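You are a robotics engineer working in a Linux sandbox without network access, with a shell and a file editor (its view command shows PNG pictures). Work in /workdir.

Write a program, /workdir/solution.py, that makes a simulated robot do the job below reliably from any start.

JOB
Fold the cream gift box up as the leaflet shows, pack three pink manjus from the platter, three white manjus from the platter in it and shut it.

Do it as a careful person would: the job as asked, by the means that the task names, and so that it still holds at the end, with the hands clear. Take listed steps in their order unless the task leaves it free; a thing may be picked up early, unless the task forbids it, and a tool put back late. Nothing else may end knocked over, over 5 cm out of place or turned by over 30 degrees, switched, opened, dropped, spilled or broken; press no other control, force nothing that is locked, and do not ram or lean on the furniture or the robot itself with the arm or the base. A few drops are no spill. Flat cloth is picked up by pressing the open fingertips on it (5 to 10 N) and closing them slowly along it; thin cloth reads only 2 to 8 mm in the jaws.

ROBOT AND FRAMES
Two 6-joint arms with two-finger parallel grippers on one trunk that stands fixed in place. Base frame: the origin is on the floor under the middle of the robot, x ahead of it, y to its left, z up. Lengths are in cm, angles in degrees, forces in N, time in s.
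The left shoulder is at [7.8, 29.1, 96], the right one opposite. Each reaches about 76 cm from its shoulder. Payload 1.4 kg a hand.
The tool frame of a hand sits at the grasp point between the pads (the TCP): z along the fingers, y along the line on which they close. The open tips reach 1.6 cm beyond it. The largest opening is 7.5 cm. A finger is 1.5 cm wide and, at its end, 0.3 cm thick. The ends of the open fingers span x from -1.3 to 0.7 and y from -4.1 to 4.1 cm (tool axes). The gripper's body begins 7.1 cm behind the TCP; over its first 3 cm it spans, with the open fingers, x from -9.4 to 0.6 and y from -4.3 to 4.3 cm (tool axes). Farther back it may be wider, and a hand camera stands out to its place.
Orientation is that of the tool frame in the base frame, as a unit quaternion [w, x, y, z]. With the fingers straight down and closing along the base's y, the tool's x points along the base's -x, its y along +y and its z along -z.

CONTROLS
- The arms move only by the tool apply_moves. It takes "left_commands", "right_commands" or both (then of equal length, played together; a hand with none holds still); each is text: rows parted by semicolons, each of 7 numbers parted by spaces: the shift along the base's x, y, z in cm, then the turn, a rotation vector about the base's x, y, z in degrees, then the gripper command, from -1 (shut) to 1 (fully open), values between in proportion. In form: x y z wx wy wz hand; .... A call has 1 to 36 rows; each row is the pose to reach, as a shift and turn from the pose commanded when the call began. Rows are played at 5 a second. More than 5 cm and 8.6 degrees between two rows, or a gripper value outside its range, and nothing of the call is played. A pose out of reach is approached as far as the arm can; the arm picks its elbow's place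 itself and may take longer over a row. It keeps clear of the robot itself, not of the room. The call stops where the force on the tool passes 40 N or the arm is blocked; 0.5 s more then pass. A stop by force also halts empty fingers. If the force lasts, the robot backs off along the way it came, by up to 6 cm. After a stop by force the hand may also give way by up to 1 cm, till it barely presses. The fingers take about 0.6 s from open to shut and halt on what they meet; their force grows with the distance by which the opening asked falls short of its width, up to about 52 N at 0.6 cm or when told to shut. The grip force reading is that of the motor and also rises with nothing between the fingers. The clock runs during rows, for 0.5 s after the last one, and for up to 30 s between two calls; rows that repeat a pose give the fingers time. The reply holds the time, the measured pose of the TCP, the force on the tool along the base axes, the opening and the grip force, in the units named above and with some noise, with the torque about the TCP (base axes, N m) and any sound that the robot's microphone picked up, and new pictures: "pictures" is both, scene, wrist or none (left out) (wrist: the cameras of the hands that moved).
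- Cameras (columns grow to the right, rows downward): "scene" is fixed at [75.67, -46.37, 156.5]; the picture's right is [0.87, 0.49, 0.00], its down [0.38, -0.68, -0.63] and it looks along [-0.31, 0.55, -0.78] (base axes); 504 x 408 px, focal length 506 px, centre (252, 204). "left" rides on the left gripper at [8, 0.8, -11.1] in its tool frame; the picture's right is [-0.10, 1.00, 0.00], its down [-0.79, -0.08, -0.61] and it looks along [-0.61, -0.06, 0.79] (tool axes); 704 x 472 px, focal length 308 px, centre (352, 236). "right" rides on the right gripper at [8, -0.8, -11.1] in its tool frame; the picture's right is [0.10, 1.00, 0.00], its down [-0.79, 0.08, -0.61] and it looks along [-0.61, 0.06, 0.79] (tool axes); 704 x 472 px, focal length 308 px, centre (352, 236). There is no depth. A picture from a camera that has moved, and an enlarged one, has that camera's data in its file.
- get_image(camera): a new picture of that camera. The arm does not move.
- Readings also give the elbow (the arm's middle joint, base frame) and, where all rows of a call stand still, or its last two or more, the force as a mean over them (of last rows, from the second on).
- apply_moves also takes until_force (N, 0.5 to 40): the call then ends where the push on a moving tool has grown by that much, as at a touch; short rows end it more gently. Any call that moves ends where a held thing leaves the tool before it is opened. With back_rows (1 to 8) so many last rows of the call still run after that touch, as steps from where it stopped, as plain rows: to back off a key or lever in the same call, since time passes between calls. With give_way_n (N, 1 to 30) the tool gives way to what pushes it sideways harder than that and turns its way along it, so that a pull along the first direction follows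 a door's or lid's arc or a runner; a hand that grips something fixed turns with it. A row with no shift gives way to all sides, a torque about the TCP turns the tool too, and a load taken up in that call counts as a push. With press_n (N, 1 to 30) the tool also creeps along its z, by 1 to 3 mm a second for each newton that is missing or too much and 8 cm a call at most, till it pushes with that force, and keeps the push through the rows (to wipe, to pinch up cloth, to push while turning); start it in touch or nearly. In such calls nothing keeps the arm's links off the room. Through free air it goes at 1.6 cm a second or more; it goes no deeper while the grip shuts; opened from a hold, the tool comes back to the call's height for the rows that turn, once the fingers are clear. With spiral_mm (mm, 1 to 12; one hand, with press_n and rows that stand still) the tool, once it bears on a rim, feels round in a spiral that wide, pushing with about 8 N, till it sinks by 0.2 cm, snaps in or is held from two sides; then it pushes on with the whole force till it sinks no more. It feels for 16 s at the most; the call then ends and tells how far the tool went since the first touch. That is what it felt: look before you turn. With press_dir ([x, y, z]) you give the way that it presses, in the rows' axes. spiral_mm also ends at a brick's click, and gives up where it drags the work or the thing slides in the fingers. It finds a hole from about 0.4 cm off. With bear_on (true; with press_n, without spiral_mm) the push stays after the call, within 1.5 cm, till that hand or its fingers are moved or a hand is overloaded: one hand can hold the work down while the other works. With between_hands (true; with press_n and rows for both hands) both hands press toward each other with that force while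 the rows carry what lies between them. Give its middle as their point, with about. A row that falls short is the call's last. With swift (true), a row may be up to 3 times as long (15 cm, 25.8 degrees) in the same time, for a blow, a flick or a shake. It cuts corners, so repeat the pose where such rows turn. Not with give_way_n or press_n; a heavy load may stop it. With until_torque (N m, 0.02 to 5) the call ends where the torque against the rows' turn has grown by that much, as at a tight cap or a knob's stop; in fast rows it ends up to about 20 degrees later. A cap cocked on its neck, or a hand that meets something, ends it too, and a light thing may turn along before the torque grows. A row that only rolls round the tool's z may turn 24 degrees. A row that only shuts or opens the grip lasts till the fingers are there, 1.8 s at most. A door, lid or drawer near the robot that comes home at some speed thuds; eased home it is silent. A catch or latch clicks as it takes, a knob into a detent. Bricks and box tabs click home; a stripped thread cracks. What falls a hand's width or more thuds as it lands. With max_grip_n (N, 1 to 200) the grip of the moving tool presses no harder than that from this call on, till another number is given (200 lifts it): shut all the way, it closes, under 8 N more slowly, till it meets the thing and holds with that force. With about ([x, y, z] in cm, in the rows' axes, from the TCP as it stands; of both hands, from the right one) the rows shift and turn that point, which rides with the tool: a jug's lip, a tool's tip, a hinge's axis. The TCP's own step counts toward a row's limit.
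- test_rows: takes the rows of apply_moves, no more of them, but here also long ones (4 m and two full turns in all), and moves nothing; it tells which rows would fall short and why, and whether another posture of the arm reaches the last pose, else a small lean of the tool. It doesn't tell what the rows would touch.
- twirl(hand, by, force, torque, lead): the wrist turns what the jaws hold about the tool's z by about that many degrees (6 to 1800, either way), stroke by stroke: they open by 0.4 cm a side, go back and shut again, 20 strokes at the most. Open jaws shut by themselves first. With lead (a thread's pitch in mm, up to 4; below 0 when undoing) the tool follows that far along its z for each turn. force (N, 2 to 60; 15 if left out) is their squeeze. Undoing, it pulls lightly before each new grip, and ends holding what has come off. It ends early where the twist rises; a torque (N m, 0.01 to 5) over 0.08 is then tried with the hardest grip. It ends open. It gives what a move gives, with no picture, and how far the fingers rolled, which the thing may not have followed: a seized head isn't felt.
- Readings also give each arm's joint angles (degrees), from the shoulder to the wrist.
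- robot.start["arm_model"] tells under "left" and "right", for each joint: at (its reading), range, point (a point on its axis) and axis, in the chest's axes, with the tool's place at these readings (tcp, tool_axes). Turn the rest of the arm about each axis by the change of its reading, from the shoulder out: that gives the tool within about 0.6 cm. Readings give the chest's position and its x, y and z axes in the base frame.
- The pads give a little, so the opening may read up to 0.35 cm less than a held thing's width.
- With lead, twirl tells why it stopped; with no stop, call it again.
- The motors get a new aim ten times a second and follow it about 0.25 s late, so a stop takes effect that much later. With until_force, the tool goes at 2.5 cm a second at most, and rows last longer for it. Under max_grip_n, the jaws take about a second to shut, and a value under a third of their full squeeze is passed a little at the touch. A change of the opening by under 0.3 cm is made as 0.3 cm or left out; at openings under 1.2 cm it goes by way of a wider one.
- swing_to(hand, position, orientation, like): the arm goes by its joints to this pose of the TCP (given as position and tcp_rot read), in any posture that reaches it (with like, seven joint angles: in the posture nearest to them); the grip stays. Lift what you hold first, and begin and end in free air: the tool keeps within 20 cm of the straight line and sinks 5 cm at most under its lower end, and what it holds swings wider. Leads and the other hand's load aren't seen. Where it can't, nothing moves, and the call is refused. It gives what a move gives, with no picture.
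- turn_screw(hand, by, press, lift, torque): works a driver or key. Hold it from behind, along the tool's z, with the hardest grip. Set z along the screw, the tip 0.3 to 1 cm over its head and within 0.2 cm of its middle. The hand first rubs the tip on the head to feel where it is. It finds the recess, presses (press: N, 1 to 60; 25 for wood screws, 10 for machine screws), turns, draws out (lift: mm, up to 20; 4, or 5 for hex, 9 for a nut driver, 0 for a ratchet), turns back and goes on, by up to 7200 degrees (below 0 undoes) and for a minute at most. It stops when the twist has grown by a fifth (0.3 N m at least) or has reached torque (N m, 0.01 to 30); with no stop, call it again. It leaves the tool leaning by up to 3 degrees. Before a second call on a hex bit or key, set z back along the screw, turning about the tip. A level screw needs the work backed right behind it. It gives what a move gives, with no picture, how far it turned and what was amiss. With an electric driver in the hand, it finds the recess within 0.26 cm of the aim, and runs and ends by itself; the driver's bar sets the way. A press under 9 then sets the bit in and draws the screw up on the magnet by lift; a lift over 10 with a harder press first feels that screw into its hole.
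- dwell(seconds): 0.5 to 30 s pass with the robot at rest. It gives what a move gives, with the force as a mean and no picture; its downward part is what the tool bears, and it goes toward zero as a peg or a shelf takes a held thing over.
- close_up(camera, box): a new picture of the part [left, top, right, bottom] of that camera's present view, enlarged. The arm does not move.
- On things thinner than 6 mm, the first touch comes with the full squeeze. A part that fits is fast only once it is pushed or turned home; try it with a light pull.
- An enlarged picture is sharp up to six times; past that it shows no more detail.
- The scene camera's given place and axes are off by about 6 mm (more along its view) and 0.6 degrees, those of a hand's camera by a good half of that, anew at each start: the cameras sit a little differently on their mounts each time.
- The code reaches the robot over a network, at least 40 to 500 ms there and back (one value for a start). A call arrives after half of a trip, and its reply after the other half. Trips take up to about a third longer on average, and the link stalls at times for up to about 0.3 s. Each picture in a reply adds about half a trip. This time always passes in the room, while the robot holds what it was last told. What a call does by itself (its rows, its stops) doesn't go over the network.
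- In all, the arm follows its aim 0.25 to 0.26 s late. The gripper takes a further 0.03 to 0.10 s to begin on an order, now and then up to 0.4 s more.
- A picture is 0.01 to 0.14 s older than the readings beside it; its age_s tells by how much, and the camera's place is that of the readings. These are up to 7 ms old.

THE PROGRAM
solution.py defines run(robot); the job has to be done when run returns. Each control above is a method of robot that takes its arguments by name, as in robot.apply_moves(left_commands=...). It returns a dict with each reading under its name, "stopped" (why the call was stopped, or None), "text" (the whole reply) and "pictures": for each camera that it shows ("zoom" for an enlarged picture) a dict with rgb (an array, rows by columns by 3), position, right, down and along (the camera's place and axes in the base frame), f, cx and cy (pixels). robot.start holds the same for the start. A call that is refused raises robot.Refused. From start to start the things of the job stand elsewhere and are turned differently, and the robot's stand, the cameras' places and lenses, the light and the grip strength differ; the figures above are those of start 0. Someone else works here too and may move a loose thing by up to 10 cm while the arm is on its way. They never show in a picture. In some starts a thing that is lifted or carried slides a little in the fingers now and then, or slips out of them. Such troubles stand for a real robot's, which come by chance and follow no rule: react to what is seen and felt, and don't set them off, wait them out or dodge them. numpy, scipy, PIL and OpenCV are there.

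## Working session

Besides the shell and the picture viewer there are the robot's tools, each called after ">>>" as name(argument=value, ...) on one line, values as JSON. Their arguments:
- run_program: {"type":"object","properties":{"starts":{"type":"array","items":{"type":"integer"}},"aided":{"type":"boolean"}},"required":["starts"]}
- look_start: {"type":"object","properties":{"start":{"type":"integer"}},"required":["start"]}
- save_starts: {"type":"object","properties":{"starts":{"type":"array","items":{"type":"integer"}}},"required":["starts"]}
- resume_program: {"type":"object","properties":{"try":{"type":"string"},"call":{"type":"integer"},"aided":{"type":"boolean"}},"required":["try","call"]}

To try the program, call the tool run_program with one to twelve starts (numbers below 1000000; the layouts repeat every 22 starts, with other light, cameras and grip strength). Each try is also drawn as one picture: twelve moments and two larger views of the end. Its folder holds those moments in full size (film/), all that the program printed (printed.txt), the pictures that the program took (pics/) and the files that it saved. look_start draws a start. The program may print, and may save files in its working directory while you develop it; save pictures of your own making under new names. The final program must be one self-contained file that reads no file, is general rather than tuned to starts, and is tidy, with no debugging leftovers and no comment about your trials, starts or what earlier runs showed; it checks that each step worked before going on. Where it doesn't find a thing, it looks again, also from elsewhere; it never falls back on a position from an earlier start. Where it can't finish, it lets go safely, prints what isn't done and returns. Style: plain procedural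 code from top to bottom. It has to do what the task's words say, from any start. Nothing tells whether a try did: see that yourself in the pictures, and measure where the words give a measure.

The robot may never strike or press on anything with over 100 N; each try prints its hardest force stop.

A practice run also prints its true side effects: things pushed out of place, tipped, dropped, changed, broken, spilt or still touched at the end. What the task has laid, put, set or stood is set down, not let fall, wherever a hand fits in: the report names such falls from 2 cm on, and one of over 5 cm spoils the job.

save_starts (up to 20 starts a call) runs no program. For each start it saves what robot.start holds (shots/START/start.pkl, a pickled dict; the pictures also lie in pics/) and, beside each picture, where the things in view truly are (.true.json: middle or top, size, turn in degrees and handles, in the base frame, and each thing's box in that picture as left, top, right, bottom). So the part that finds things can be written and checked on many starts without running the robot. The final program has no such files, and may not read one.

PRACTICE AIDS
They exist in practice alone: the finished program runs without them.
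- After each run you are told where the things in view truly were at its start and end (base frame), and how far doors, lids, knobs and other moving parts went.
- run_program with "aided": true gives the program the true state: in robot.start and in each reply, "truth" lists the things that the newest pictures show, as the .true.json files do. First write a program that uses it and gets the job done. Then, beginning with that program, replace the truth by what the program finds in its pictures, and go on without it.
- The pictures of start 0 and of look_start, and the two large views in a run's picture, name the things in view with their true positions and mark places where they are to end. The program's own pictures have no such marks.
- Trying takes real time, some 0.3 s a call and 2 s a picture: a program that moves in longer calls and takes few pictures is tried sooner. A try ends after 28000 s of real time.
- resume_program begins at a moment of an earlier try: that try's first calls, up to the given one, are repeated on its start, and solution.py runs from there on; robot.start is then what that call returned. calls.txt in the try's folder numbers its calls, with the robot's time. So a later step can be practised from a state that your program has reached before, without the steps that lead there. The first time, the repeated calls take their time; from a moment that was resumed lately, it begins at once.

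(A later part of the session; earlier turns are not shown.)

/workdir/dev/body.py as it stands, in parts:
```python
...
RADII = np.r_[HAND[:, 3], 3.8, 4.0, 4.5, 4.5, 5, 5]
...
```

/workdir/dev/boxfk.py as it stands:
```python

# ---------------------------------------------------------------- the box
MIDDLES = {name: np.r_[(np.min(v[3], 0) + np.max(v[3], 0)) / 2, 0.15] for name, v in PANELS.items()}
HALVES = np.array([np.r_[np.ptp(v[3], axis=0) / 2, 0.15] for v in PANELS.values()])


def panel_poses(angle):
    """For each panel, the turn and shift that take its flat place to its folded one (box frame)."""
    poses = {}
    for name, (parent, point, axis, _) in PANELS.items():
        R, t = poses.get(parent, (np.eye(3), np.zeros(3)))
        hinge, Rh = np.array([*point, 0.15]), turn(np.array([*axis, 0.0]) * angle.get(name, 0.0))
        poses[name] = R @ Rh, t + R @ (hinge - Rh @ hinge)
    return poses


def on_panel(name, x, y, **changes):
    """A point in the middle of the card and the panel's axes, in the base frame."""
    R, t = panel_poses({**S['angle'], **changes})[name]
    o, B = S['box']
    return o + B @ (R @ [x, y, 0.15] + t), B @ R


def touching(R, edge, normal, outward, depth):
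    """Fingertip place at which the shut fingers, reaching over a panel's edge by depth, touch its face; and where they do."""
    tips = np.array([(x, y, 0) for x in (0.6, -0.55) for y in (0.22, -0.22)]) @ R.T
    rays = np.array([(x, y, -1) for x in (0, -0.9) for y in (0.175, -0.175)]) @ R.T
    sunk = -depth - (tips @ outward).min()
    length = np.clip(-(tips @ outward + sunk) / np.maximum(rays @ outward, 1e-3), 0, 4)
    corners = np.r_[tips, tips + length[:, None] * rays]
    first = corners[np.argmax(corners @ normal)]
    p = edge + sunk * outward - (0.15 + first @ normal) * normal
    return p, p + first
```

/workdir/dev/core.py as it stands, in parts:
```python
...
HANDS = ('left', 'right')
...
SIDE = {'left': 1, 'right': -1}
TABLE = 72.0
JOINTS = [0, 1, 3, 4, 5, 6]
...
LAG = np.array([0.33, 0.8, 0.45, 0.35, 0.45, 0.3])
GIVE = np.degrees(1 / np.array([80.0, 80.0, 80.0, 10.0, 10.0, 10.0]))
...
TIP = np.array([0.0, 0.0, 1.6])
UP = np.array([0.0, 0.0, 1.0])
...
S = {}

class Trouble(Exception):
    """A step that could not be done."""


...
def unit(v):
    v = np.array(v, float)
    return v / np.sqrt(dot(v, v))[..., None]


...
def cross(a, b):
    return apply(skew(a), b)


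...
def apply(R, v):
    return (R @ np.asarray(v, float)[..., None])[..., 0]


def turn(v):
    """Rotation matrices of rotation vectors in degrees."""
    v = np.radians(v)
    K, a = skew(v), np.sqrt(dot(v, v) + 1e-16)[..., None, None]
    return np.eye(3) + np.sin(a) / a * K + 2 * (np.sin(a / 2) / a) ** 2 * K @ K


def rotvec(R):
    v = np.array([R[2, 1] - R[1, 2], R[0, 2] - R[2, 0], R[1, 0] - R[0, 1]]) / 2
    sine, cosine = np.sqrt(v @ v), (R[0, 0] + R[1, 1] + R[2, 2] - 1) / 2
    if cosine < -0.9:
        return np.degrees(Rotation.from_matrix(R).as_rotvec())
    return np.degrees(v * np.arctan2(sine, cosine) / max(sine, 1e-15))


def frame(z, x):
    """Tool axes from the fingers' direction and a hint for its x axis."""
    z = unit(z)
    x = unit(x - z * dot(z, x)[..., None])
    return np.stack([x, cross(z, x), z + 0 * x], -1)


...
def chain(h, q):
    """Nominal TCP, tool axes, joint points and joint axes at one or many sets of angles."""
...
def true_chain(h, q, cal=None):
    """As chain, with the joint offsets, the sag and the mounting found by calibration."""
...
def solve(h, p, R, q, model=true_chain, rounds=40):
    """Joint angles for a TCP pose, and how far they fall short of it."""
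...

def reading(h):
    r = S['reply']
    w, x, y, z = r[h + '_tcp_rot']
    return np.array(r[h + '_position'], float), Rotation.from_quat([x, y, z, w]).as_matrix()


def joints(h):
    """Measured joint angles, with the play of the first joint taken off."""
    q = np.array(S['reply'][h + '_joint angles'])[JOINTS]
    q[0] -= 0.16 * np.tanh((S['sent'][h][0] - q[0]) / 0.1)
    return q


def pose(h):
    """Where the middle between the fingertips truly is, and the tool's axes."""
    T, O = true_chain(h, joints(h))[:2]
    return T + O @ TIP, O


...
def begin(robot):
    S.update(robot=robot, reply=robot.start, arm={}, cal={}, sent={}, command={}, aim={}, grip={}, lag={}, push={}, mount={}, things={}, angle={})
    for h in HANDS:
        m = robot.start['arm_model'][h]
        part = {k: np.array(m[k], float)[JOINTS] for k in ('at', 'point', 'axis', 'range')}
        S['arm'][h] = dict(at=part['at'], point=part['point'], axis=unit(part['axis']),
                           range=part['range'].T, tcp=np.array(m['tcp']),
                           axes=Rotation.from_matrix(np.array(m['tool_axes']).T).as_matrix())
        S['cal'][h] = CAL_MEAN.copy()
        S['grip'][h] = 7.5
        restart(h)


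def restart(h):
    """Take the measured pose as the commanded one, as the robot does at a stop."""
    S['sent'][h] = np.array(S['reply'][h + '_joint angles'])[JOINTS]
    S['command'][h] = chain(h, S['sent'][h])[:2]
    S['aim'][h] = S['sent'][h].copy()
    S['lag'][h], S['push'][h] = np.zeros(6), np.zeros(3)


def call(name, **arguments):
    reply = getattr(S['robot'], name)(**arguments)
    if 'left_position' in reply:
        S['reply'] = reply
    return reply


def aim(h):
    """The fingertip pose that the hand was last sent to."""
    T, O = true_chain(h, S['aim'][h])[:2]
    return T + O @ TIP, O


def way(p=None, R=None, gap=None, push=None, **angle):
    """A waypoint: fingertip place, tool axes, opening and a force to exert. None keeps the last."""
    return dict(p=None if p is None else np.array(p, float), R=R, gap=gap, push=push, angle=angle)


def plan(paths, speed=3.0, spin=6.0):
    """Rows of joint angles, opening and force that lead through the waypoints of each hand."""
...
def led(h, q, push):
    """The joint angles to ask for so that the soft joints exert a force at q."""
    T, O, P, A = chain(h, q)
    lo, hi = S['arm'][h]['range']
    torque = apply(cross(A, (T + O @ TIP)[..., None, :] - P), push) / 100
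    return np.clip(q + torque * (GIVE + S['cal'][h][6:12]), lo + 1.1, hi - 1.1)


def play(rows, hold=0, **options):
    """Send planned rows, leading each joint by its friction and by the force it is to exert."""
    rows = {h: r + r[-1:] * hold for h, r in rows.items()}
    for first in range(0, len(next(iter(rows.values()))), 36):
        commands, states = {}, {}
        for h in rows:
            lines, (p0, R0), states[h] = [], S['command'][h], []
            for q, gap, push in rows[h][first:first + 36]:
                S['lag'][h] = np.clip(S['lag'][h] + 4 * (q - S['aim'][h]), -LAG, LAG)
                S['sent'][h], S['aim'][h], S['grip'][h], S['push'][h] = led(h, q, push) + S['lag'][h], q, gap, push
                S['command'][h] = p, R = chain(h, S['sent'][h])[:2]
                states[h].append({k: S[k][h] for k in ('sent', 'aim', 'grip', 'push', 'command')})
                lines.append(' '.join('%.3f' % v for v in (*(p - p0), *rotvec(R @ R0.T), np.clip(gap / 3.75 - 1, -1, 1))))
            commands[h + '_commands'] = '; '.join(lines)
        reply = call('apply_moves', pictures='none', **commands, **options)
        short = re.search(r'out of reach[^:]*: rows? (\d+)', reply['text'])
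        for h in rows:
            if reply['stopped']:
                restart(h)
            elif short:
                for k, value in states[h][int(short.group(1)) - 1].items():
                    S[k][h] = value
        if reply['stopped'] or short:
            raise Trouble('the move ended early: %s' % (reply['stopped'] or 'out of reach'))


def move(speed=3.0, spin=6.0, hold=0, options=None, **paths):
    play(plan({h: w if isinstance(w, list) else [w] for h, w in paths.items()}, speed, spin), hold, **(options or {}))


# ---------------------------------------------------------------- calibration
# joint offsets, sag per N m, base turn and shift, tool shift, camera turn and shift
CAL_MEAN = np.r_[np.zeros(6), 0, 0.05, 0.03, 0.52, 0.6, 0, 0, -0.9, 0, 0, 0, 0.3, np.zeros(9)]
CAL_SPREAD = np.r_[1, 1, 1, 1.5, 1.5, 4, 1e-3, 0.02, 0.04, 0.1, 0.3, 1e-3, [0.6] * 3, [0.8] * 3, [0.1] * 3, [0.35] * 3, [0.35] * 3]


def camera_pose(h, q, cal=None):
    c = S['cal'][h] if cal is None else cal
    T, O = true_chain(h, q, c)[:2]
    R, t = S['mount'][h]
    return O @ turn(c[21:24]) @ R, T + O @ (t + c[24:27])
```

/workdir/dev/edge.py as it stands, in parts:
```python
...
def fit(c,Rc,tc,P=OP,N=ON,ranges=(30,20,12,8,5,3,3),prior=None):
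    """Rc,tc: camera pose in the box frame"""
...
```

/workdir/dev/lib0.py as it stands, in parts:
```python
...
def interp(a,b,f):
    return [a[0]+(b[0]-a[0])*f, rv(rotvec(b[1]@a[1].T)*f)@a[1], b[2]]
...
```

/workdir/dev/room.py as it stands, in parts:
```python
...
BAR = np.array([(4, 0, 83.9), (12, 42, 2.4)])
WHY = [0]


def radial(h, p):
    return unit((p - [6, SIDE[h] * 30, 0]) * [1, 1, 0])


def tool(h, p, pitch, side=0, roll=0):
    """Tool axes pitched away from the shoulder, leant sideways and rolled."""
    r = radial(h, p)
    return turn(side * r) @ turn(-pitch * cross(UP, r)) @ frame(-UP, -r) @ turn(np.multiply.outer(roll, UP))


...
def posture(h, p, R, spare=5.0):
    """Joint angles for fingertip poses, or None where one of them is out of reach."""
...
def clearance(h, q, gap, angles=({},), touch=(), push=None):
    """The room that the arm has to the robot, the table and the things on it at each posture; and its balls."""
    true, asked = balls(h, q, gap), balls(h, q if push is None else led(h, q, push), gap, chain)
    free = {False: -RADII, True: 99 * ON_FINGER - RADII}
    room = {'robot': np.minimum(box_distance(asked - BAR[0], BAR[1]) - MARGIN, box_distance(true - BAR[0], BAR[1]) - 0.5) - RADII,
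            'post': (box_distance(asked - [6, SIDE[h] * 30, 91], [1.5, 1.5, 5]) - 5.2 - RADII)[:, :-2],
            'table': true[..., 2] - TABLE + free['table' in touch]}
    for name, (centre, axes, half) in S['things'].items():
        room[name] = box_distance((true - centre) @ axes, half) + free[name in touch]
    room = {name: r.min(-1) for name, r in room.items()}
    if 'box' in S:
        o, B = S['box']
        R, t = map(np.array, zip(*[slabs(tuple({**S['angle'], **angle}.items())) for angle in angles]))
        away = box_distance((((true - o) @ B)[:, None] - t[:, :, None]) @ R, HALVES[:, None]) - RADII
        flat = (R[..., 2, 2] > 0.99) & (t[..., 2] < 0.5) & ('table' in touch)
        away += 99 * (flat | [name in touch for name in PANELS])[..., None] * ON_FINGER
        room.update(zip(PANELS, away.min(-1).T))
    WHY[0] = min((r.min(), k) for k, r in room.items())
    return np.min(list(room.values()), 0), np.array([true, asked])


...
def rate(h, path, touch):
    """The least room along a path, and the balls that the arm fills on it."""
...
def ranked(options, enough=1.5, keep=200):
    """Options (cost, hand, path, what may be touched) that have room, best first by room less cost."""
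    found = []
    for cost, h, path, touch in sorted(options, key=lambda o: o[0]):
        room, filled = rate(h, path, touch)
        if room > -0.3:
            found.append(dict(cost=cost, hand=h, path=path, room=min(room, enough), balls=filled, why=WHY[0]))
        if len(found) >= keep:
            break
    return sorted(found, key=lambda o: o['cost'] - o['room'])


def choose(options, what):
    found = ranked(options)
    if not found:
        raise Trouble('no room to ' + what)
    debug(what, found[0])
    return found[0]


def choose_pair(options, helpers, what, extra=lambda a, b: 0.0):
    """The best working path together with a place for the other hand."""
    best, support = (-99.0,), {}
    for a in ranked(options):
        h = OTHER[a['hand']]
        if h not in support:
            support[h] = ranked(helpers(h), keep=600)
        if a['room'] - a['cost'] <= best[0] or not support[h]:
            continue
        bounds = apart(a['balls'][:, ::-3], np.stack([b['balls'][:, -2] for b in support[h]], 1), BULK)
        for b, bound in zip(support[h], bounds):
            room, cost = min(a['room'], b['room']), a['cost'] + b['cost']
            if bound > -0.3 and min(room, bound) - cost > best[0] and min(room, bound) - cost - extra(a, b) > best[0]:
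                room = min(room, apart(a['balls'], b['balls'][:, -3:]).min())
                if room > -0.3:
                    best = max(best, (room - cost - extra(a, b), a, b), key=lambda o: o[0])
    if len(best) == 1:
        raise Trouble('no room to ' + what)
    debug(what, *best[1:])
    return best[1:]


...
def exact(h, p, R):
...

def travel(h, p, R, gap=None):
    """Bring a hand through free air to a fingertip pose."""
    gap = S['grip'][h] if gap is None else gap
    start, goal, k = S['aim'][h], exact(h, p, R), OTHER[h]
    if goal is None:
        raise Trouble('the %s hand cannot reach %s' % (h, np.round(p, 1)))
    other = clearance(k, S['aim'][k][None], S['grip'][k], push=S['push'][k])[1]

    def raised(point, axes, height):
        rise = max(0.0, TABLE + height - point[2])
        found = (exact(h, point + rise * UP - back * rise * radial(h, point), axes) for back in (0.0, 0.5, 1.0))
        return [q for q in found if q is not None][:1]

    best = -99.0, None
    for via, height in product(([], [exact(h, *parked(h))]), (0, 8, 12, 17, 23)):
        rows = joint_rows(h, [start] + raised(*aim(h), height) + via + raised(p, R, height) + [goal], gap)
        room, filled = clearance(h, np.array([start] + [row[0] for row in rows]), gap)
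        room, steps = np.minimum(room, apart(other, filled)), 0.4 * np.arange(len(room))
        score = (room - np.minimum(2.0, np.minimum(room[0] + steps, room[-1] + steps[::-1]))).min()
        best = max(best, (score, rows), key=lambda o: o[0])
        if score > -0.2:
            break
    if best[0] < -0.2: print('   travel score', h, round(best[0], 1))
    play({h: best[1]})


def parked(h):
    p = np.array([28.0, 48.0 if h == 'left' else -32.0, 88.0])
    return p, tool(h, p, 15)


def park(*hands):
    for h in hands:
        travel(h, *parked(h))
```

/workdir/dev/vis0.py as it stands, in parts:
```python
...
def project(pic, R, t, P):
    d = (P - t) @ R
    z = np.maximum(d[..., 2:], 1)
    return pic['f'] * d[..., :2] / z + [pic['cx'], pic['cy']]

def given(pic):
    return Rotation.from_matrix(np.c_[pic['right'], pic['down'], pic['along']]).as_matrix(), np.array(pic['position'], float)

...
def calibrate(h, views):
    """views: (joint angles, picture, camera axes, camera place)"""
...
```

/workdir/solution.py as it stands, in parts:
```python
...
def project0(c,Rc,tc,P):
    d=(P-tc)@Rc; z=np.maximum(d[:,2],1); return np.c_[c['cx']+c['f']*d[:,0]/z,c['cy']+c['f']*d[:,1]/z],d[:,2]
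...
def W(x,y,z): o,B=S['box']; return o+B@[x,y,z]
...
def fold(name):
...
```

```bash
mkdir -p /workdir/src && cd /workdir/src && python3 - <<'E'
import re
core=open('../dev/core.py').read()
head='''"""Fold a mailer gift box from its flat blank, pack six manjus in it and shut it.

Lengths are in cm, angles in degrees and forces in N. The box frame has its origin on the table
under the middle of the base panel, with x to the box's right and y from its front to its lid.
"""
'''
core=head+core
core=core.replace('''S = {}
''','''S = {}  # all that is known of the robot and the things on the table
''')
core=core.replace('''class Trouble(Exception):
    """A step that could not be done."""
''','''class Trouble(Exception):
    """A step that could not be done."""
''')
core=core.replace("S.update(robot=robot, reply=robot.start, arm={}, cal={}, sent={}, command={}, aim={}, grip={}, lag={}, push={}, mount={}, things={}, angle={})",
"""S.update(robot=robot, reply=robot.start, arm={}, cal={}, mount={}, sent={}, command={}, aim={}, grip={},
             lag={}, push={}, things={}, manjus=[], angle={}, attempt=0, clicks=0, dice=np.random.default_rng(1))""")
core=core.replace('''def call(name, **arguments):
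    reply = getattr(S['robot'], name)(**arguments)
    if 'left_position' in reply:
        S['reply'] = reply
    return reply
''','''def call(name, **arguments):
    try:
        reply = getattr(S['robot'], name)(**arguments)
    except S['robot'].Refused as refusal:
        raise Trouble('%s was refused: %s' % (name, refusal))
    if 'left_position' in reply:
        S['reply'] = reply
    S['clicks'] += sum(heard.count('click') for heard in re.findall(r'heard.*', reply['text']))
    return reply
''')
i=core.index('def reading(h)'); j=core.index('def joints(h)'); core=core[:i]+core[j:]
i=core.index('def play(rows'); j=core.index('# ---------------------------------------------------------------- calibration')
core=core[:i]+'''def play(rows, hold=0, **options):
    """Send planned rows, leading each joint by its friction and by the force it is to exert."""
    rows = {h: r + r[-1:] * hold for h, r in rows.items()}
    for first in range(0, len(next(iter(rows.values()))), 36):
        commands, states = {}, {}
        for h in rows:
            (p0, R0), last, lag = S['command'][h], S['aim'][h], S['lag'][h]
            lines, states[h] = [], []
            for q, gap, push in rows[h][first:first + 36]:
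                last, lag = q, np.clip(lag + 4 * (q - last), -LAG, LAG)
                sent = led(h, q, push) + lag
                p, R = chain(h, sent)[:2]
                states[h].append(dict(sent=sent, aim=q, lag=lag, grip=gap, push=push, command=(p, R)))
                row = *(p - p0), *rotvec(R @ R0.T), np.clip(gap / 3.75 - 1, -1, 1)
                lines.append(' '.join('%.3f' % v for v in row))
            commands[h + '_commands'] = '; '.join(lines)
        reply = call('apply_moves', pictures='none', **commands, **options)
        short = re.search(r'out of reach[^:]*: rows? (\\d+)', reply['text'])
        for h in rows:
            for key, value in states[h][int(short.group(1)) - 1 if short else -1].items():
                S[key][h] = value
            if reply['stopped']:
                restart(h)
        if reply['stopped'] or short:
            raise Trouble('the move ended early: %s' % (reply['stopped'] or 'out of reach'))


def move(speed=3.0, spin=6.0, hold=0, options=None, **paths):
    """Lead one hand or both through waypoints, at so many cm and degrees a row."""
    paths = {h: w if isinstance(w, list) else [w] for h, w in paths.items()}
    play(plan(paths, speed, spin), hold, **(options or {}))


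def miss(h):
    """How far the fingertips are from where they were sent."""
    return aim(h)[0] - pose(h)[0]


def settle(h, within=0.25):
    """Take out what friction has left of a free hand's error."""
    p, R = aim(h)
    for _ in range(3):
        error = p - pose(h)[0]
        if np.linalg.norm(error) < within or np.linalg.norm(error) > 1.5:
            return
        move(hold=1, **{h: way(aim(h)[0] + 0.7 * error, R)})


'''+core[j:]
open('1_core.py','w').write(core)

open('2_box.py','w').write('''

# ---------------------------------------------------------------- the box

def mirror(outline):
    return [(-x, y) for x, y in outline][::-1]


WALL = [(10.15, -7.35), (15.2, -7.35), (15.2, 7.35), (10.15, 7.35)]
BACK_EAR = [(10.45, 7.35), (15.0, 7.35), (15.0, 11.25), (14.0, 13.2), (10.45, 13.2)]
FRONT_EAR = [(x, -y) for x, y in BACK_EAR][::-1]
WING = [(9.75, 13.35), (10.55, 13.65), (11.75, 14.55), (13.05, 16.3), (13.95, 18.15), (13.95, 24.75), (9.75, 26.35)]
TAB = [(3.95, -18.22), (3.95, -18.52), (7.2, -18.52), (7.2, -18.22), (9.55, -18.22), (9.85, -13.44)]
SLOT = [(3.75, -7.15), (7.4, -7.15), (7.4, -6.69), (3.75, -6.69)]
# The flat blank: parent, a point on the crease, its axis and the outline of the base, the right and left sides,
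# their back and front ears, the front wall, wall top and inner wall, the back wall, the lid, its wings and its flap.
PANELS = {
    'base': (None, (0, 7.65), (-1, 0), [(-10.15, -7.65), (10.15, -7.65), (10.15, 7.65), (-10.15, 7.65)]),
    'rs': ('base', (10.15, 0), (0, -1), WALL),
    'ls': ('base', (-10.15, 0), (0, 1), mirror(WALL)),
    'rbe': ('rs', (0, 7.33), (1, 0), BACK_EAR),
    'lbe': ('ls', (0, 7.33), (1, 0), mirror(BACK_EAR)),
    'rfe': ('rs', (0, -7.33), (-1, 0), FRONT_EAR),
    'lfe': ('ls', (0, -7.33), (-1, 0), mirror(FRONT_EAR)),
    'fw': ('base', (0, -7.65), (-1, 0), [(-10.25, -12.75), (10.25, -12.75), (10.25, -7.65), (-10.25, -7.65)]),
    'wt': ('fw', (0, -12.75), (-1, 0), [(-9.85, -13.44), (9.85, -13.44), (9.85, -12.75), (-9.85, -12.75)]),
    'iw': ('wt', (0, -13.44), (-1, 0), mirror(TAB) + TAB),
    'bw': ('base', (0, 7.65), (1, 0), [(-10.15, 7.65), (10.15, 7.65), (10.15, 12.78), (-10.15, 12.78)]),
    'l': ('bw', (0, 12.78), (1, 0), [(-9.75, 12.78), (9.75, 12.78), (9.75, 27.1), (-9.75, 27.1)]),
    'rlw': ('l', (9.75, 0), (0, -1), WING),
    'llw': ('l', (-9.75, 0), (0, 1), mirror(WING)),
    'lf': ('l', (0, 27.1), (1, 0), [(-9.2, 27.1), (9.2, 27.1), (8.05, 31.35), (-8.05, 31.35)]),
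}
TITLES = {'rs': 'right side', 'ls': 'left side', 'rbe': 'right back ear', 'lbe': 'left back ear',
          'rfe': 'right front ear', 'lfe': 'left front ear', 'rlw': 'right wing', 'llw': 'left wing', 'lf': 'tuck flap'}
'''+open('../dev/boxfk.py').read().split('the box\n',1)[1].replace('def touching','''def W(x, y, z):
    """A point of the box frame in the base frame."""
    return S['box'][0] + V(x, y, z)


def V(x, y, z):
    """A direction of the box frame in the base frame."""
    return apply(S['box'][1], [x, y, z])


def leaning(z, camera):
    """Tool axes from the directions of the fingers and of the camera's side, in the box frame."""
    return frame(V(*z), V(*camera))


def touching'''))

room=open('../dev/body.py').read()+'\n'+open('../dev/room.py').read()
room=room.replace("WHY = [0]\n","WHY = [0]  #D\n").replace("    WHY[0] = min((r.min(), k) for k, r in room.items())\n","    WHY[0] = min((r.min(), k) for k, r in room.items())  #D\n")
room=room.replace("""    room = {name: r.min(-1) for name, r in room.items()}
""","""    if S['manjus']:
        d = true[:, :, None] - np.array([m['at'] for m in S['manjus']])
        beside = np.maximum(np.hypot(d[..., 0], d[..., 1]) - 0.9, 0)
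        room['manjus'] = np.hypot(beside, d[..., 2]).min(-1) - 1.4 - RADII
    room = {name: r.min(-1) for name, r in room.items()}
""")
room=room.replace("""    found = []
    for cost, h, path, touch in sorted(options, key=lambda o: o[0]):
        room, filled = rate(h, path, touch)
        if room > -0.3:
            found.append(dict(cost=cost, hand=h, path=path, room=min(room, enough), balls=filled, why=WHY[0]))
""","""    found = []
    for cost, h, path, touch in sorted(options, key=lambda o: o[0]):
        room, filled = rate(h, path, touch)
        if room > -0.3:
            cost += 0.5 * min(S['attempt'], 2) * S['dice'].random()
            found.append(dict(cost=cost, hand=h, path=path, room=min(room, enough), balls=filled))
            found[-1]['why'] = WHY[0]  #D
""")
room=room.replace("    debug(what, found[0])\n","    debug(what, found[0])  #D\n").replace("    debug(what, *best[1:])\n","    debug(what, *best[1:])  #D\n")
room=room.replace('''def travel(h, p, R, gap=None):
    """Bring a hand through free air to a fingertip pose."""''','''def travel(h, p, R, gap=None, check=None):
    """Bring a hand through free air to a fingertip pose, with a check shortly before it is there."""''')
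room=room.replace("""    if best[0] < -0.2: print('   travel score', h, round(best[0], 1))
    play({h: best[1]})
""","""    if best[0] < -0.2: print('   travel score', h, round(best[0], 1))  #D
    rows = best[1]
    if check:
        T, O = true_chain(h, np.array([row[0] for row in rows]))[:2]
        far = max(1, np.sum(np.linalg.norm(T + O @ TIP - p, axis=1) > 5))
        play({h: rows[:far]})
        check()
        rows = rows[far:]
    play({h: rows})
""")
room=room.replace("""def park(*hands):
    for h in hands:
        travel(h, *parked(h))
""","""def park(*hands):
    for h in hands:
        if np.linalg.norm(aim(h)[0] - parked(h)[0]) > 1:
            travel(h, *parked(h))


def withdraw():
    \"\"\"Stop pushing, let go of the card and take both hands away, the higher one first.\"\"\"
    for h in sorted(HANDS, key=lambda h: -pose(h)[0][2]):
        p, R = pose(h)
        gap = S['reply'][h + '_finger_gap']
        steps = [way(p, R, gap + 1.5 if 0.2 < gap < 2 else gap, np.zeros(3)), way(), way()]
        if p[2] < TABLE + 14:
            steps.append(way(p - 3 * R[:, 2] + 2 * UP))
        for step in (lambda: move(speed=1.0, **{h: steps}), lambda: park(h)):
            try:
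                step()
            except Trouble as trouble:
                print('While withdrawing: %s' % trouble)
""")
open('3_room.py','w').write('\n'+room)
E
cat > 5_fold.py <<'E'


# ---------------------------------------------------------------- holding the box and working on it

def persist(what, done, step, hinges, tries=5):
    """Repeat a step, each time a little differently, until a look at the box shows that it has worked."""
    for attempt in range(tries + 1):
        if done():
            return
        if attempt == tries:
            raise Trouble('could not ' + what)
        S['attempt'] = attempt
        try:
            step()
        except Trouble as trouble:
            print('Trying to %s: %s' % (what, trouble))
            withdraw()
        S['attempt'] = 0
        look(*hinges)


def angle(name):
    return S['angle'].get(name, 0.0)


def finger(R, toward, point, gap, push, **state):
    """A waypoint that puts the tip of one finger, the one that lies in the direction given, at a point."""
    return way(point - np.sign(R[:, 1] @ toward) * gap / 2 * R[:, 1], R, gap, push, **state)


def holds(spots, path, force, states=()):
    """Ways for a hand to press the card down at one of the spots while the path is played."""
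    strongest = max((w['push'] * [1, 1, 0] for w in path if w['push'] is not None), key=np.linalg.norm)
    states = [w['angle'] for w, v in zip(path, path[1:] + [way()]) if w['angle'] != v['angle']] + list(states)
    moments = [way(push=-force * UP, **state) for state in states] + [way(push=-force * UP - 0.7 * strongest)]

    def helpers(h):
        options = []
        for (x, y, extra), pitch, side in product(spots, (-15, 0, 15, 25, 35, 45), range(-30, 31, 15)):
            p = W(x, y, 0.3)
            for roll in range(-90, 91, 45):
                R = tool(h, p, pitch, side, roll)
                cost = extra + abs(pitch) / 60 + abs(side) / 40 + abs(roll) / 300
                path = [dict(w, p=p, R=R, gap=0.0) for w in moments] + [way(p - 2.5 * R[:, 2], R, 0.0)]
                options.append((cost, h, path, ('table',)))
        return options
    return helpers


def in_line(a, b):
    """The cost of holding beside the line of the working hand's push."""
    w = max((w for w in a['path'] if w['push'] is not None), key=lambda w: np.linalg.norm(w['push'][:2]))
    return abs(cross(w['p'] - b['path'][0]['p'], w['push'])[2]) / 40


def take_places(options, spots, what, force, extra=in_line, states=()):
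    """Choose a path, hold the box down with the other hand and go to the path's beginning."""
    a, b = choose_pair(options, holds(spots, options[0][2], force, states), what, extra)
    h, w = b['hand'], b['path'][0]
    travel(h, w['p'] - 2.5 * w['R'][:, 2], w['R'], 0.0, confirm_box)
    move(speed=0.7, **{h: [way(w['p'] + 0.4 * UP), way(w['p'], push=w['push'])]})
    if pose(h)[0][2] > TABLE + 1.5:
        raise Trouble('the holding hand has met something')
    travel(a['hand'], *[a['path'][0][key] for key in ('p', 'R', 'gap')])
    return a, b


def work(a, b, path, speed=1.0, hold=0):
    """Play a path while the other hand presses and takes up most of the sideways force."""
    load = b['path'][0]['push']
    counter = [way(push=None if w['push'] is None else load - 0.7 * w['push'] * [1, 1, 0]) for w in path]
    move(speed=speed, hold=hold, **{a['hand']: path, b['hand']: counter})
    if np.linalg.norm(miss(a['hand'])) > 3:
        raise Trouble('the %s hand is held up' % a['hand'])


def trimmed(a, b, w):
    """Go to a waypoint, adding to the push what the hand's error shows to be missing."""
    h = a['hand']
    for _ in range(5):
        work(a, b, [dict(w, push=w['push'] + a.setdefault('trim', np.zeros(3)))], 0.6)
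        T, O, P, A = chain(h, S['aim'][h])
        J = np.radians(cross(A, T + O @ TIP - P))
        trim = a['trim'] + 0.7 * np.linalg.solve(0.573 * J.T @ (GIVE[:, None] * J), miss(h))
        a['trim'] = trim * min(1, 8 / max(np.linalg.norm(trim), 1e-6))
        if np.linalg.norm(miss(h)) < 0.45:
            break


def back_off(a, b, path):
    """Let the panel spring back along the given waypoints, and lift the hand."""
    path = [dict(w, push=np.zeros(3)) for w in path]
    work(a, b, path + [way(path[-1]['p'] + 3.5 * UP)])


def release(h):
    p, R = aim(h)
    move(speed=1.0, **{h: [way(push=np.zeros(3)), way(p - 2.5 * R[:, 2])]})


def leave(a, b):
    release(b['hand'])
    park(a['hand'], b['hand'])


# ---------------------------------------------------------------- moving the box

def side_grips():
    """Ways to take the box by a standing side."""
    options = []
    for h, (name, sx), y, camera, lean in product(HANDS, (('ls', -1), ('rs', 1)), (-4, 0, 3, 5.5), (-1, 1), (0, 0.3, 0.6)):
        if angle(name) > 60:
            R = leaning((0, lean, -1), (0, camera, 0))
            p = on_panel(name, sx * 13.2, y)[0]
            path = [way(p - 4 * R[:, 2], R, 4.0), way(p, R, 4.0), way(p, R, 0.0)]
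            options.append((abs(y - 3) / 10 + 2 * lean, h, path, (name,)))
    return options


def base_presses():
    """Ways to drag the box with both open fingertips on its base."""
    options = []
    for h, x, y, pitch, roll in product(HANDS, (-4, 0, 4), (-3, 3), (0, 15, 30, 45), (0, -45, 45)):
        p = W(x, y, 0.3)
        R = tool(h, p, pitch) if pitch else tool(h, p, 0, 0, roll)
        if not (pitch and roll):
            path = [way(p - 3 * R[:, 2], R, 7.0), way(p + 0.4 * UP, R, 7.0), way(p, R, 7.0, -9 * UP)]
            options.append((3 + pitch / 40 + abs(x) / 10, h, path, ('table',)))
    return options


def carry(goal):
    """Slide the box to another place and bearing."""
    o, B = now = S['box']
    spin = goal[1] @ B.T
    options, found = side_grips() + base_presses(), []
    for cost, h, path, touch in options:
        end = [dict(w, p=goal[0] + spin @ (w['p'] - o), R=spin @ w['R']) for w in path[::-1]]
        S['box'] = goal
        room = rate(h, end, touch)[0]
        S['box'] = now
        if room > 0:
            found.append((cost + max(0, 1.5 - room), h, path, touch))
    a = choose(found, 'move the box')
    h, path = a['hand'], a['path']
    end = [dict(w, p=goal[0] + spin @ (w['p'] - o), R=spin @ w['R']) for w in path[::-1]]
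    travel(h, path[0]['p'], path[0]['R'], path[0]['gap'], confirm_box)
    move(speed=1.0, hold=3, options=dict(max_grip_n=200), **{h: path[1:]})
    move(speed=1.0, spin=3, hold=1, **{h: dict(end[0], p=end[0]['p'] + 0.2 * UP * (end[0]['gap'] == 0))}); show('moved', [h])  #S
    S['box'] = goal
    move(speed=1.0, **{h: [dict(end[1], push=np.zeros(3)), way(), way(), end[2]]})
    park(h)


def reach_of(box):
    """The table coordinates of all corners of the card, were the box at the given place."""
    poses = panel_poses(S['angle'])
    corners = np.concatenate([np.c_[PANELS[k][3], np.zeros(len(PANELS[k][3]))] @ R.T + t for k, (R, t) in poses.items()])
    return (box[0] + corners @ box[1].T) @ S['table']


def bring(u, v, tolerance=1.5):
    """Get the box square on the table, as near to the given place as the other things allow."""
    T = S['table']
    corners = reach_of((np.zeros(3), T))
    u = min(u, (S['things']['platter'][0] @ T)[0] - S['things']['platter'][2][0] - corners[:, 0].max() - 1.5)
    v = min(max(v, S['front'] - corners[:, 1].min()), S['back'] - corners[:, 1].max())
    goal = T @ [u, v, TABLE], T

    def there():
        return np.linalg.norm(S['box'][0] - goal[0]) < tolerance and abs(rotvec(S['box'][1] @ T.T)[2]) < 3 * tolerance

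    persist('move the box', there, lambda: carry(goal), ('ls', 'rs') if angle('wt') < 60 else ())


# ---------------------------------------------------------------- folding

def brush(name, x, y, outward, states, camera, tilt, lift, squeeze, follow=0.0, lean=0.0):
    """Waypoints that raise a flat panel by the grip of one pad on its edge."""
    edge, P0 = on_panel(name, x, y)
    out = P0 @ [*outward, 0]
    along = cross(UP, out)
    R0 = frame(-UP - 0.07 * out + tilt * along, camera * along)
    path = [finger(R0, out, edge + d * out + (z - 0.15) * UP, 6.5, -down * UP - inward * out)
            for d, z, down, inward in ((1.2, 2.5, 0, 0), (1.1, 0.5, 0, 0), (0.9, 0, 2.5, 0), (0, 0, 2.5, squeeze))]
    for i, state in enumerate(states):
        edge, P = on_panel(name, x, y, **state)
        R = turn(follow * rotvec(P @ P0.T)) @ turn(lean * i / len(states) * along) @ R0
        push = P @ [-squeeze * outward[0], -squeeze * outward[1], lift * min(1, (i + 1) / 3)]
        path.append(finger(R, out, edge - 0.15 * P[:, 2], 6.5, push, **state))
    return path + [way(path[-1]['p'] + 1.5 * out, R, 6.5, np.zeros(3), **state)]


def scoop(name, x, y, outward, states, forces, squeeze, camera, tilt, deep=1.5, gap=3.8):
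    """Waypoints that push a raised panel over: with a pad behind its edge, past the upright with the tip on its face."""
    out, path = V(*outward, 0), []
    along = cross(UP, out)
    for state, force in zip(states, forces):
        edge, P = on_panel(name, x, y, **state)
        r, t = P @ [*outward, 0], P[:, 2]
        slope = np.degrees(np.arctan2(r @ UP, r @ out))
        lean = np.interp(slope, [35, 90], [0.2, 0.07])
        depth = np.interp(slope, [30, 70], [deep - 0.55, deep])
        point = edge - 0.15 * t - depth * (unit(UP + lean * out) if slope < 90 else r)
        point[2] = max(point[2], TABLE)
        push = force * t - np.interp(slope, [25, 70], [squeeze, 0]) * r
        R = frame(-UP - lean * out + tilt * along, camera * along)
        path.append(finger(R, out, point, np.interp(slope, [25, 75], [6.5, gap]), push, **state))
    first = path[0]
    low = -1.5 * UP * (first['p'][2] < TABLE + 0.8)
    before = dict(first, p=first['p'] + 1.2 * out, push=low)
    above = dict(before, p=before['p'] + (deep + 2) * UP, push=np.zeros(3))
    return [above, before, dict(first, push=first['push'] * [1, 1, 0] + low)] + path


def overbend(rest):
    """How far a crease has to be bent, and held, to spring back to the given angle."""
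    return 10 + rest / 0.66


# Points on a panel's edge, its outward direction, places to hold the card, and the force that its crease takes.
FOLDS = {'ls': ([(-15.2, y) for y in range(-6, 7, 2)], (-1, 0), list(product((3, 6), (-5, -2.5, 0, 2.5, 5))), 3.8),
         'rs': ([(15.2, y) for y in range(-6, 7, 2)], (1, 0), list(product((-3, -6), (-5, -2.5, 0, 2.5, 5))), 3.8),
         'llw': ([(-13.95, y) for y in (19, 21, 23)], (-1, 0), list(product((2, 4.5, 7), (15.5, 17.5, 19.5))), 4.8),
         'rlw': ([(13.95, y) for y in (19, 21, 23)], (1, 0), list(product((-2, -4.5, -7), (15.5, 17.5, 19.5))), 4.8),
         'lf': ([(x, 31.35) for x in (-6, -3, 0, 3, 6)], (0, 1), list(product((-6, -3, 0, 3, 6), (17.5, 19))), 4.5)}


def fold_up(name, last):
    """Raise a side, a wing or the flap from the table and bend it to the given angle."""
    points, outward, spots, force = FOLDS[name]
    now, side = angle(name), name in ('ls', 'rs')
    first = max(now, 10)
    angles = np.linspace(first, last, max(4, int(last - first) // 9))
    forces = force * np.interp(angles, [first, first + 13, max(100, first + 14), 162], [0.2, 0.8, 0.9, 1.6])
    if side:
        forces = forces + np.interp(angles, [128, 145], [0, 2.5]) if last > 100 else np.ones(len(angles))
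    lift = force * (1, 1.15, 0.9, 1.3, 1)[S['attempt']]
    touch = ('table', name) + (name[0] + 'fe', name[0] + 'be') * side
    options = []
    for h, point, camera, tilt in product(HANDS, points, (-1, 1), (0, -0.1, 0.1, -0.2, 0.2)):
        path = scoop(name, *point, outward, [{name: a} for a in angles], forces, 1.4 * force, camera, tilt)
        if now < 6:
            states = [{name: a} for a in range(5, 36, 5)]
            path = brush(name, *point, outward, states, camera, tilt, lift, 2.1 * max(lift, 4.5)) + path[1:]
        options.append((abs(tilt) * 10 + side * (abs(point[1]) / 12 + (SIDE[h] == outward[0])), h, path, touch))
    a, b = take_places(options, [(x, y, 0) for x, y in spots], 'fold the ' + TITLES[name], 16.0)
    path = a['path']
    if now < 6:
        work(a, b, path[1:4], 0.6)
        work(a, b, path[4:11], 1.5, 12); show('up', [a['hand']])  #S
        work(a, b, path[11:12])
        path = path[11:]
    work(a, b, path[1:], hold=1); show('over', [a['hand']])  #S
    if last > 100:
        call('dwell', seconds=8)
    back_off(a, b, path[-2:len(path) * 4 // 9:-1])
    S['angle'][name] = 0.66 * (last - 10) if last > 100 else 85
    leave(a, b)


def fold_ear(name, last):
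    """Swing an ear round its upright crease with the shut fingers."""
    sx, sy, wall = (1 if name[0] == 'r' else -1), (1 if name[1] == 'b' else -1), name[0] + 's'
    now, first = angle(wall), angle(name)
    angles = np.r_[first - 22, np.linspace(first, last, 11)]
    raised = min(90, now + 8)
    leans = np.interp(angles, [first, first + 30, max(95, first + 31), 150], [now, raised, raised, min(now, 72)])
    states = [{name: a, wall: s} for a, s in zip(angles, leans)]
    radii = np.interp(angles, [30, 90], [4.9, 4.3])
    places = [on_panel(name, sx * 15.0, sy * (7.33 + r), **state) for r, state in zip(radii, states)]
    options = []
    for h, pitch, side in product(HANDS, range(-20, 31, 10), range(-24, 25, 12)):
        R = tool(h, places[6][0], pitch, side)
        slant = np.degrees(np.arccos(-R[:, 2] @ places[6][1][:, 0] * sx))
        for roll, follow in product(range(-100, 101, 25), (0, 0.5, 1)):
            rolls = roll - sx * sy * follow * (np.maximum(angles, first) - (first + last) / 2)
            axes = R @ turn(np.outer(rolls, UP))
            if np.abs(rolls).max() > 115 or posture(h, np.array([places[0][0], places[6][0]]), axes[[0, 6]]) is None:
                continue
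            path, levers = [], []
            for i, (state, (edge, P), Ri) in enumerate(zip(states, places, axes)):
                p = touching(Ri, edge, P[:, 2], sx * P[:, 0], 2.7)
                p[2] = max(p[2], TABLE + 1.1)
                path.append(way(p, Ri, 0.0, 1.3 * min(i / 4, 1) * P[:, 2], **state))
                levers.append((edge - p) @ P[:, 2] + 1.5 * max(0, sy * P[:, 1] @ Ri[:, 0]) * (i < 5))
            cost = slant / 40 + 2 * max(levers[1:5]) + 0.8 * max(levers[5:]) + follow / 4 + (SIDE[h] == sx) / 4
            options.append((cost, h, [dict(path[0], p=path[0]['p'] + 3.5 * UP)] + path, (name, wall, 'table')))
    if not options:
        raise Trouble('the ear is out of reach')
    spots = [(-sx * x, -sy * y, max(0, abs(y) - 5) / 15) for x in (0, 5.5) for y in (-10.5, -4.5, 0, 4.5, 10.5)]
    a, b = take_places(options, spots, 'fold the ' + TITLES[name], 10.0, lambda a, b: 0.0)
    path = a['path']
    work(a, b, path[1:8])
    work(a, b, path[8:], hold=1); show('over', [a['hand']])  #S
    call('dwell', seconds=7)
    back_off(a, b, [w for w in path[:0:-1] if w['angle'][name] > 0.6 * last - 25])
    S['angle'][name] = 0.6 * last
    leave(a, b)


def set_crease(name, fold, last, least, most):
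    """Fold a panel, further each time, until it stays at the least angle."""
    tried = []

    def step():
        short = least + 3 - angle(name) if tried and angle(name) > least - 25 else 0
        tried.append(min(most, (tried or [last])[-1] + short / 0.66))
        fold(name, tried[-1])

    hinges = (name, name[0] + 's') if fold is fold_ear else (name,)
    persist('fold the ' + TITLES[name], lambda: angle(name) >= least, step, hinges)


def lift_front():
    """Raise the front strip a little by its side edge."""
    states = [dict(fw=a, wt=0.15 * a, iw=0.15 * a) for a in (1, 2.5, 5, 8, 12, 16, 20, 24, 28, 32)]
    options = []
    for h, sx, camera, follow in product(HANDS, (-1, 1), (-1, 1), (0, 0.3, 0.6)):
        path = brush('iw', sx * 9.72, -15.5, (sx, 0), states, camera, 0, 1.5, 9.0, follow, 10)
        path.append(dict(path[-1], p=path[-1]['p'] + 3 * UP))
        options.append(((SIDE[h] == sx) + 1 - follow, h, path, ('table', 'iw', 'wt', 'fw')))
    a, b = take_places(options, list(product((-4, -2, 0, 2, 4), (-6.5, -5, -3), [0])), 'lift the front', 23.0)
    work(a, b, a['path'][1:4], 0.6)
    work(a, b, a['path'][4:-2], 1.5); show('up', [a['hand']])  #S
    call('dwell', seconds=4)
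    work(a, b, a['path'][-2:])
    S['angle']['fw'] = 12
    leave(a, b)


def raise_front():
    angles = np.linspace(angle('fw'), 86, 9)
    bends = np.interp(angles, [angles[0], angles[0] + 30], [0, 6])
    states = [dict(fw=a, wt=angle('wt') + b, iw=angle('iw') + b) for a, b in zip(angles, bends)]
    options = [(abs(x) / 12 + abs(tilt) * 5, h, scoop('iw', x, -18.22, (0, -1), states, [1.7] * 9, 2.0, camera, tilt, 2.0, 6.5),
                ('table', 'iw', 'wt', 'fw'))
               for h, x, camera, tilt in product(HANDS, (-2.5, 0, 2.5), (-1, 1), (0, -0.15, 0.15))]
    spots = [(x, y, max(0, y) / 5) for x in (-6, -3, 0, 3, 6) for y in (-1, 1.5, 4)]
    a, b = take_places(options, spots, 'raise the front', 14.0)
    work(a, b, a['path'][1:], hold=1); show('over', [a['hand']])  #S
    call('dwell', seconds=3)
    back_off(a, b, a['path'][-2:4:-1])
    S['angle']['fw'] = 48
    leave(a, b)


# Front wall, wall top, inner wall and push on the way over the ears.
ROLL = [(85, 6, 6, 1.5), (87, 14, 11, 2), (87, 30, 13, 2.5), (87, 46, 13, 3), (88, 60, 14, 4), (88, 62, 25, 6),
        (88, 58, 42, 7), (88, 54, 59, 8), (88, 52, 75, 8), (89, 52, 90, 8), (89, 56, 100, 8)]


def roll_front():
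    """Roll the front strip over the ears, pinch it and slide it down till its tabs click into the base."""
    inward, options = V(0, 1, 0), []
    fw, wt, iw = angle('fw'), angle('wt'), angle('iw')
    states = [(fw - 10, wt, iw, 0), (fw, wt, iw, 0), ((fw + 86) / 2, wt + 3, iw + 3, 1)]
    states += [(87, wt + 4, iw + 4, 1.5)] * (wt + iw > 8) + [s for s in ROLL if s[1] + s[2] > wt + iw + 3]
    for h, x, camera, tilt, lean in product(HANDS, (-2.5, 0, 2.5), (-1, 1), (0, -0.15, 0.15), (0.1, 0.2)):
        path = []
        for fw, wt, iw, force in states:
            R = leaning((tilt, lean * np.interp(wt + iw, [100, 150], [1, 0]), -1), (camera, 0, 0))
            state = dict(fw=fw, wt=wt, iw=iw)
            point, P = on_panel('iw', x, -17.34, **state)
            point = point - 0.15 * P[:, 2] - np.interp(wt + iw, [0, 12, 76, 92], [0.55, 0.3, 0.22, 0]) * inward
            wall = on_panel('fw', x, -12.75, **state)[0] - 0.15 * inward
            span = (point - wall) @ R[:, 1] * np.sign(R[:, 1] @ inward) + np.interp(wt + iw, [70, 100], [0.8, 0])
            push = force * P[:, 2] * ([1, 1, 1] if wt + iw < 90 else UP)
            path.append(finger(R, inward, point, np.clip(span, 0, 7.5) * (wt > 10), push, **state))
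        path.insert(0, dict(path[0], p=path[0]['p'] + 3 * UP))
        options.append((abs(x) / 12 + abs(tilt) * 5 + (0.2 - lean) * 3, h, path, ('iw', 'wt', 'fw', 'rfe', 'lfe')))
    spots = [(x, y, max(0, y - 2) / 5) for x in (-6, -3, 0, 3, 6) for y in (2, 4, 5.5)]
    swing = [dict(fw=93, wt=min(total, 60), iw=max(0, total - 60) + 13) for total in range(10, 110, 10)]
    a, b = take_places(options, spots, 'roll the front', 16.0, lambda a, b: 0.0, swing)
    h, path = a['hand'], a['path']
    work(a, b, path[1:4])
    for w in path[4:]:
        trimmed(a, b, w)
    show('rolled', [h])  #D
    S['clicks'] = 0
    move(hold=5, options=dict(max_grip_n=200), **{h: way(gap=0.0, push=np.zeros(3))})
    move(hold=3, **{h: way(push=4 * UP)}); show('pull', [h])  #S
    move(**{h: way(push=np.zeros(3))})
    pinched = S['reply'][h + '_finger_gap'] < 1.2
    if pinched:
        S['angle'].update(fw=90, wt=80, iw=100, rs=90, ls=90, rfe=90, lfe=90)
        release(b['hand'])
        park(b['hand'])
        move(hold=3, options=dict(max_grip_n=18), **{h: way(gap=0.0)})
        for force in (10, 17, 24, 28):
            if S['clicks'] < 2:
                move(hold=2, **{h: way(push=-force * UP)}); show('down', [h])  #S
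    opening = S['reply'][h + '_finger_gap'] + 2.2
    move(speed=0.7, **{h: [way(push=np.zeros(3)), way(gap=min(opening, 7.5)), way(), way(), way(aim(h)[0] + 6 * UP)]})
    if not pinched:
        release(b['hand'])
    park(h, b['hand'])


def tilt_tray(last):
    """Crease the back wall by tipping the tray over it while the lid lies on the table."""
    states = [dict(base=a, bw=a) for a in np.linspace(0, last, 6)]
    options = []
    for h, sx, y, lean, flip in product(HANDS, (-1, 1), (-3, 0, 3), (0, 0.2, 0.4, 0.6, 0.8), (-1, 1)):
        name, toward = 'ls' if sx < 0 else 'rs', unit([-sx, lean, 0])
        G = frame(toward, flip * cross(UP, toward))
        places = [on_panel(name, sx * 12.6, y, **state) for state in states]
        path = [way(p, P @ G, 0.0, -3 * UP * (i > 0), **states[i]) for i, (p, P) in enumerate(places)]
        opened = [dict(path[0], p=path[0]['p'] - back * path[0]['R'][:, 2], gap=4.0) for back in (5, 0)]
        options.append((abs(y) / 6 + abs(lean - 0.4), h, opened + path, (name,)))
    a = choose(options, 'crease the back wall')
    h, path = a['hand'], a['path']
    travel(h, path[0]['p'], path[0]['R'], 4.0, confirm_box)
    move(speed=1.0, hold=3, options=dict(max_grip_n=200), **{h: path[1:3]})
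    move(speed=1.0, spin=3, **{h: path[3:]})
    call('dwell', seconds=6)
    move(speed=1.0, spin=3, hold=1, **{h: path[-2:1:-1]})
    move(speed=1.0, **{h: [path[1], way(), way(), path[0]]})
    S['angle']['bw'] = 0.42 * last
    park(h)


def fold_tray():
    """Steps 2 to 6 of the leaflet: the sides, the ears and the double front wall."""
    if not ranked(side_reach(), keep=1):
        bring(16, 36)
    set_crease('ls', fold_up, 144, 76, 150)
    bring(18, 36)
    set_crease('rs', fold_up, 144, 76, 150)
    bring(19.5, 38)
    for name in ('lfe', 'rfe', 'lbe', 'rbe'):
        set_crease(name, fold_ear, 156, 86, 166)
    for name in ('ls', 'rs'):
        persist('straighten the ' + TITLES[name], lambda: angle(name) > 77,
                lambda: fold_up(name, 144 if S['attempt'] > 1 else 93), (name,))
    persist('raise the front wall', lambda: angle('fw') > 35,
            lambda: raise_front() if angle('fw') > 6 else lift_front(), ('fw',))
    persist('lock the front wall', lambda: angle('fw') > 82 and angle('wt') + angle('iw') > 168,
            roll_front, ('fw', 'wt', 'iw'))


def side_reach():
    """Ways to reach the edge of the left side where the blank lies."""
    return [(0, 'left', brush('ls', -15.2, 0, (-1, 0), [{'ls': 30}], camera, 0, 4, 9), ('table', 'ls', 'lfe', 'lbe'))
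            for camera in (-1, 1)]


def fold_lid():
    """Steps 7 and 8 of the leaflet: the back wall, the wings and the tuck flap."""
    bring(9.5, 28)
    set_crease('lf', fold_up, 113, 58, 120)
    for name in ('rlw', 'llw'):
        set_crease(name, fold_up, 151, 88, 164)
    bring(20, 32)
    persist('raise the back wall', lambda: angle('bw') > 15, lambda: tilt_tray(60), ('bw',))
E
cat > 6_pack.py <<'E'


# ---------------------------------------------------------------- packing
GRIP_POINT = np.array([-0.25, 0.0, -0.9])
SLOTS = {'pink': [(0, -3.0), (-6.0, -3.0), (6.0, -3.0)], 'white': [(0, 3.2), (-6.0, 3.2), (6.0, 3.2)]}
CARRY_HEIGHT = TABLE + 7.8


def packed(manju):
    x, y, z = (manju['at'] - S['box'][0]) @ S['box'][1]
    return abs(x) < 9 and abs(y) < 6.5 and z < 2.6


def grips(h, centre, gap, touch):
    """Ways to stand over a manju with level jaws, each a path from the carrying height down to it."""
    options = []
    for bearing, pitch in product(range(-90, 91, 15), (-15, 0, 10, 20, 27, 34, 40, 45, 49, 52)):
        ahead = turn(bearing * UP) @ radial(h, centre)
        R = turn(-pitch * cross(UP, ahead)) @ frame(-UP, -ahead)
        p = centre + 0.2 * UP - R @ GRIP_POINT
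        path = [way(p + rise * UP, R, gap) for rise in (CARRY_HEIGHT - centre[2], 3, 1.5, 0)]
        options.append((abs(bearing) / 150 + abs(pitch) / 80, h, path, touch))
    return ranked(options, enough=0.8)


def pitch_of(way_in):
    return np.degrees(np.arcsin(-way_in['path'][0]['R'][2, 0]))


def free_places(colour):
    """Places on the floor of the box for a manju, with the cost of each."""
    inside = [m['at'] for m in S['manjus'] if packed(m)]
    places = []
    for row in SLOTS:
        for i, (x, y) in enumerate(SLOTS[row]):
            shifts = sorted(product(np.arange(-1, 1.1, 0.5), repeat=2), key=lambda d: np.hypot(*d))
            spots = [W(x + dx, y + dy, 1.7) for dx, dy in shifts if abs(x + dx) < 6.6 and -3.6 < y + dy < 3.8]
            spots = [p for p in spots if all(np.linalg.norm(p - q) > 5.2 for q in inside)]
            if spots:
                places.append((3 * (row != colour) + 0.5 * (i > 0), spots[0]))
    return sorted(places, key=lambda o: o[0])[:3]


def transfer(manju):
    """Take a manju gently, carry it low over the wall and set it down in the box."""
    S['manjus'] = [m for m in S['manjus'] if m is not manju]
    try:
        plans = []
        for h in HANDS:
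            picks = grips(h, manju['at'], 7.0, ('table', 'platter'))
            for cost, place in free_places(manju['colour']) if picks else ():
                for a, b in product(picks, grips(h, place, 5.7, ('table',))):
                    tilt = abs(pitch_of(a) - pitch_of(b))
                    plans.append((cost + a['cost'] + b['cost'] - 3 * (a['room'] + b['room']) + tilt / 12 + 9 * (tilt > 25),
                                  tilt, a, b, place))
    finally:
        S['manjus'].append(manju)
    if not plans:
        raise Trouble('the manju is out of reach')
    _, tilt, a, b, place = min(plans, key=lambda o: o[0])
    debug('pack', a, b)  #D
    h, down, over = a['hand'], a['path'], b['path']
    travel(h, down[0]['p'], down[0]['R'], 7.0)
    confirm_manju(manju)
    confirm_box()
    move(speed=1.5, hold=1, **{h: down[1:3]})
    settle(h)
    move(speed=0.7, hold=1, **{h: way(aim(h)[0] + down[3]['p'] - down[2]['p'])}); show('down', [h])  #S
    move(hold=8, options=dict(max_grip_n=3.5), **{h: way(gap=0.0)}); show('grip', [h])  #S
    if not 3.4 < S['reply'][h + '_finger_gap'] < 5.2:
        move(speed=1.5, **{h: [way(gap=7.0), way(), way(), down[0]]})
        raise Trouble('the manju is not in the jaws')
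    low = down[3]['p'][2] - pose(h)[0][2]
    lower = [dict(w, p=w['p'] + (1.6 * np.sin(np.radians(tilt)) - low) * UP, gap=0.0) for w in over]
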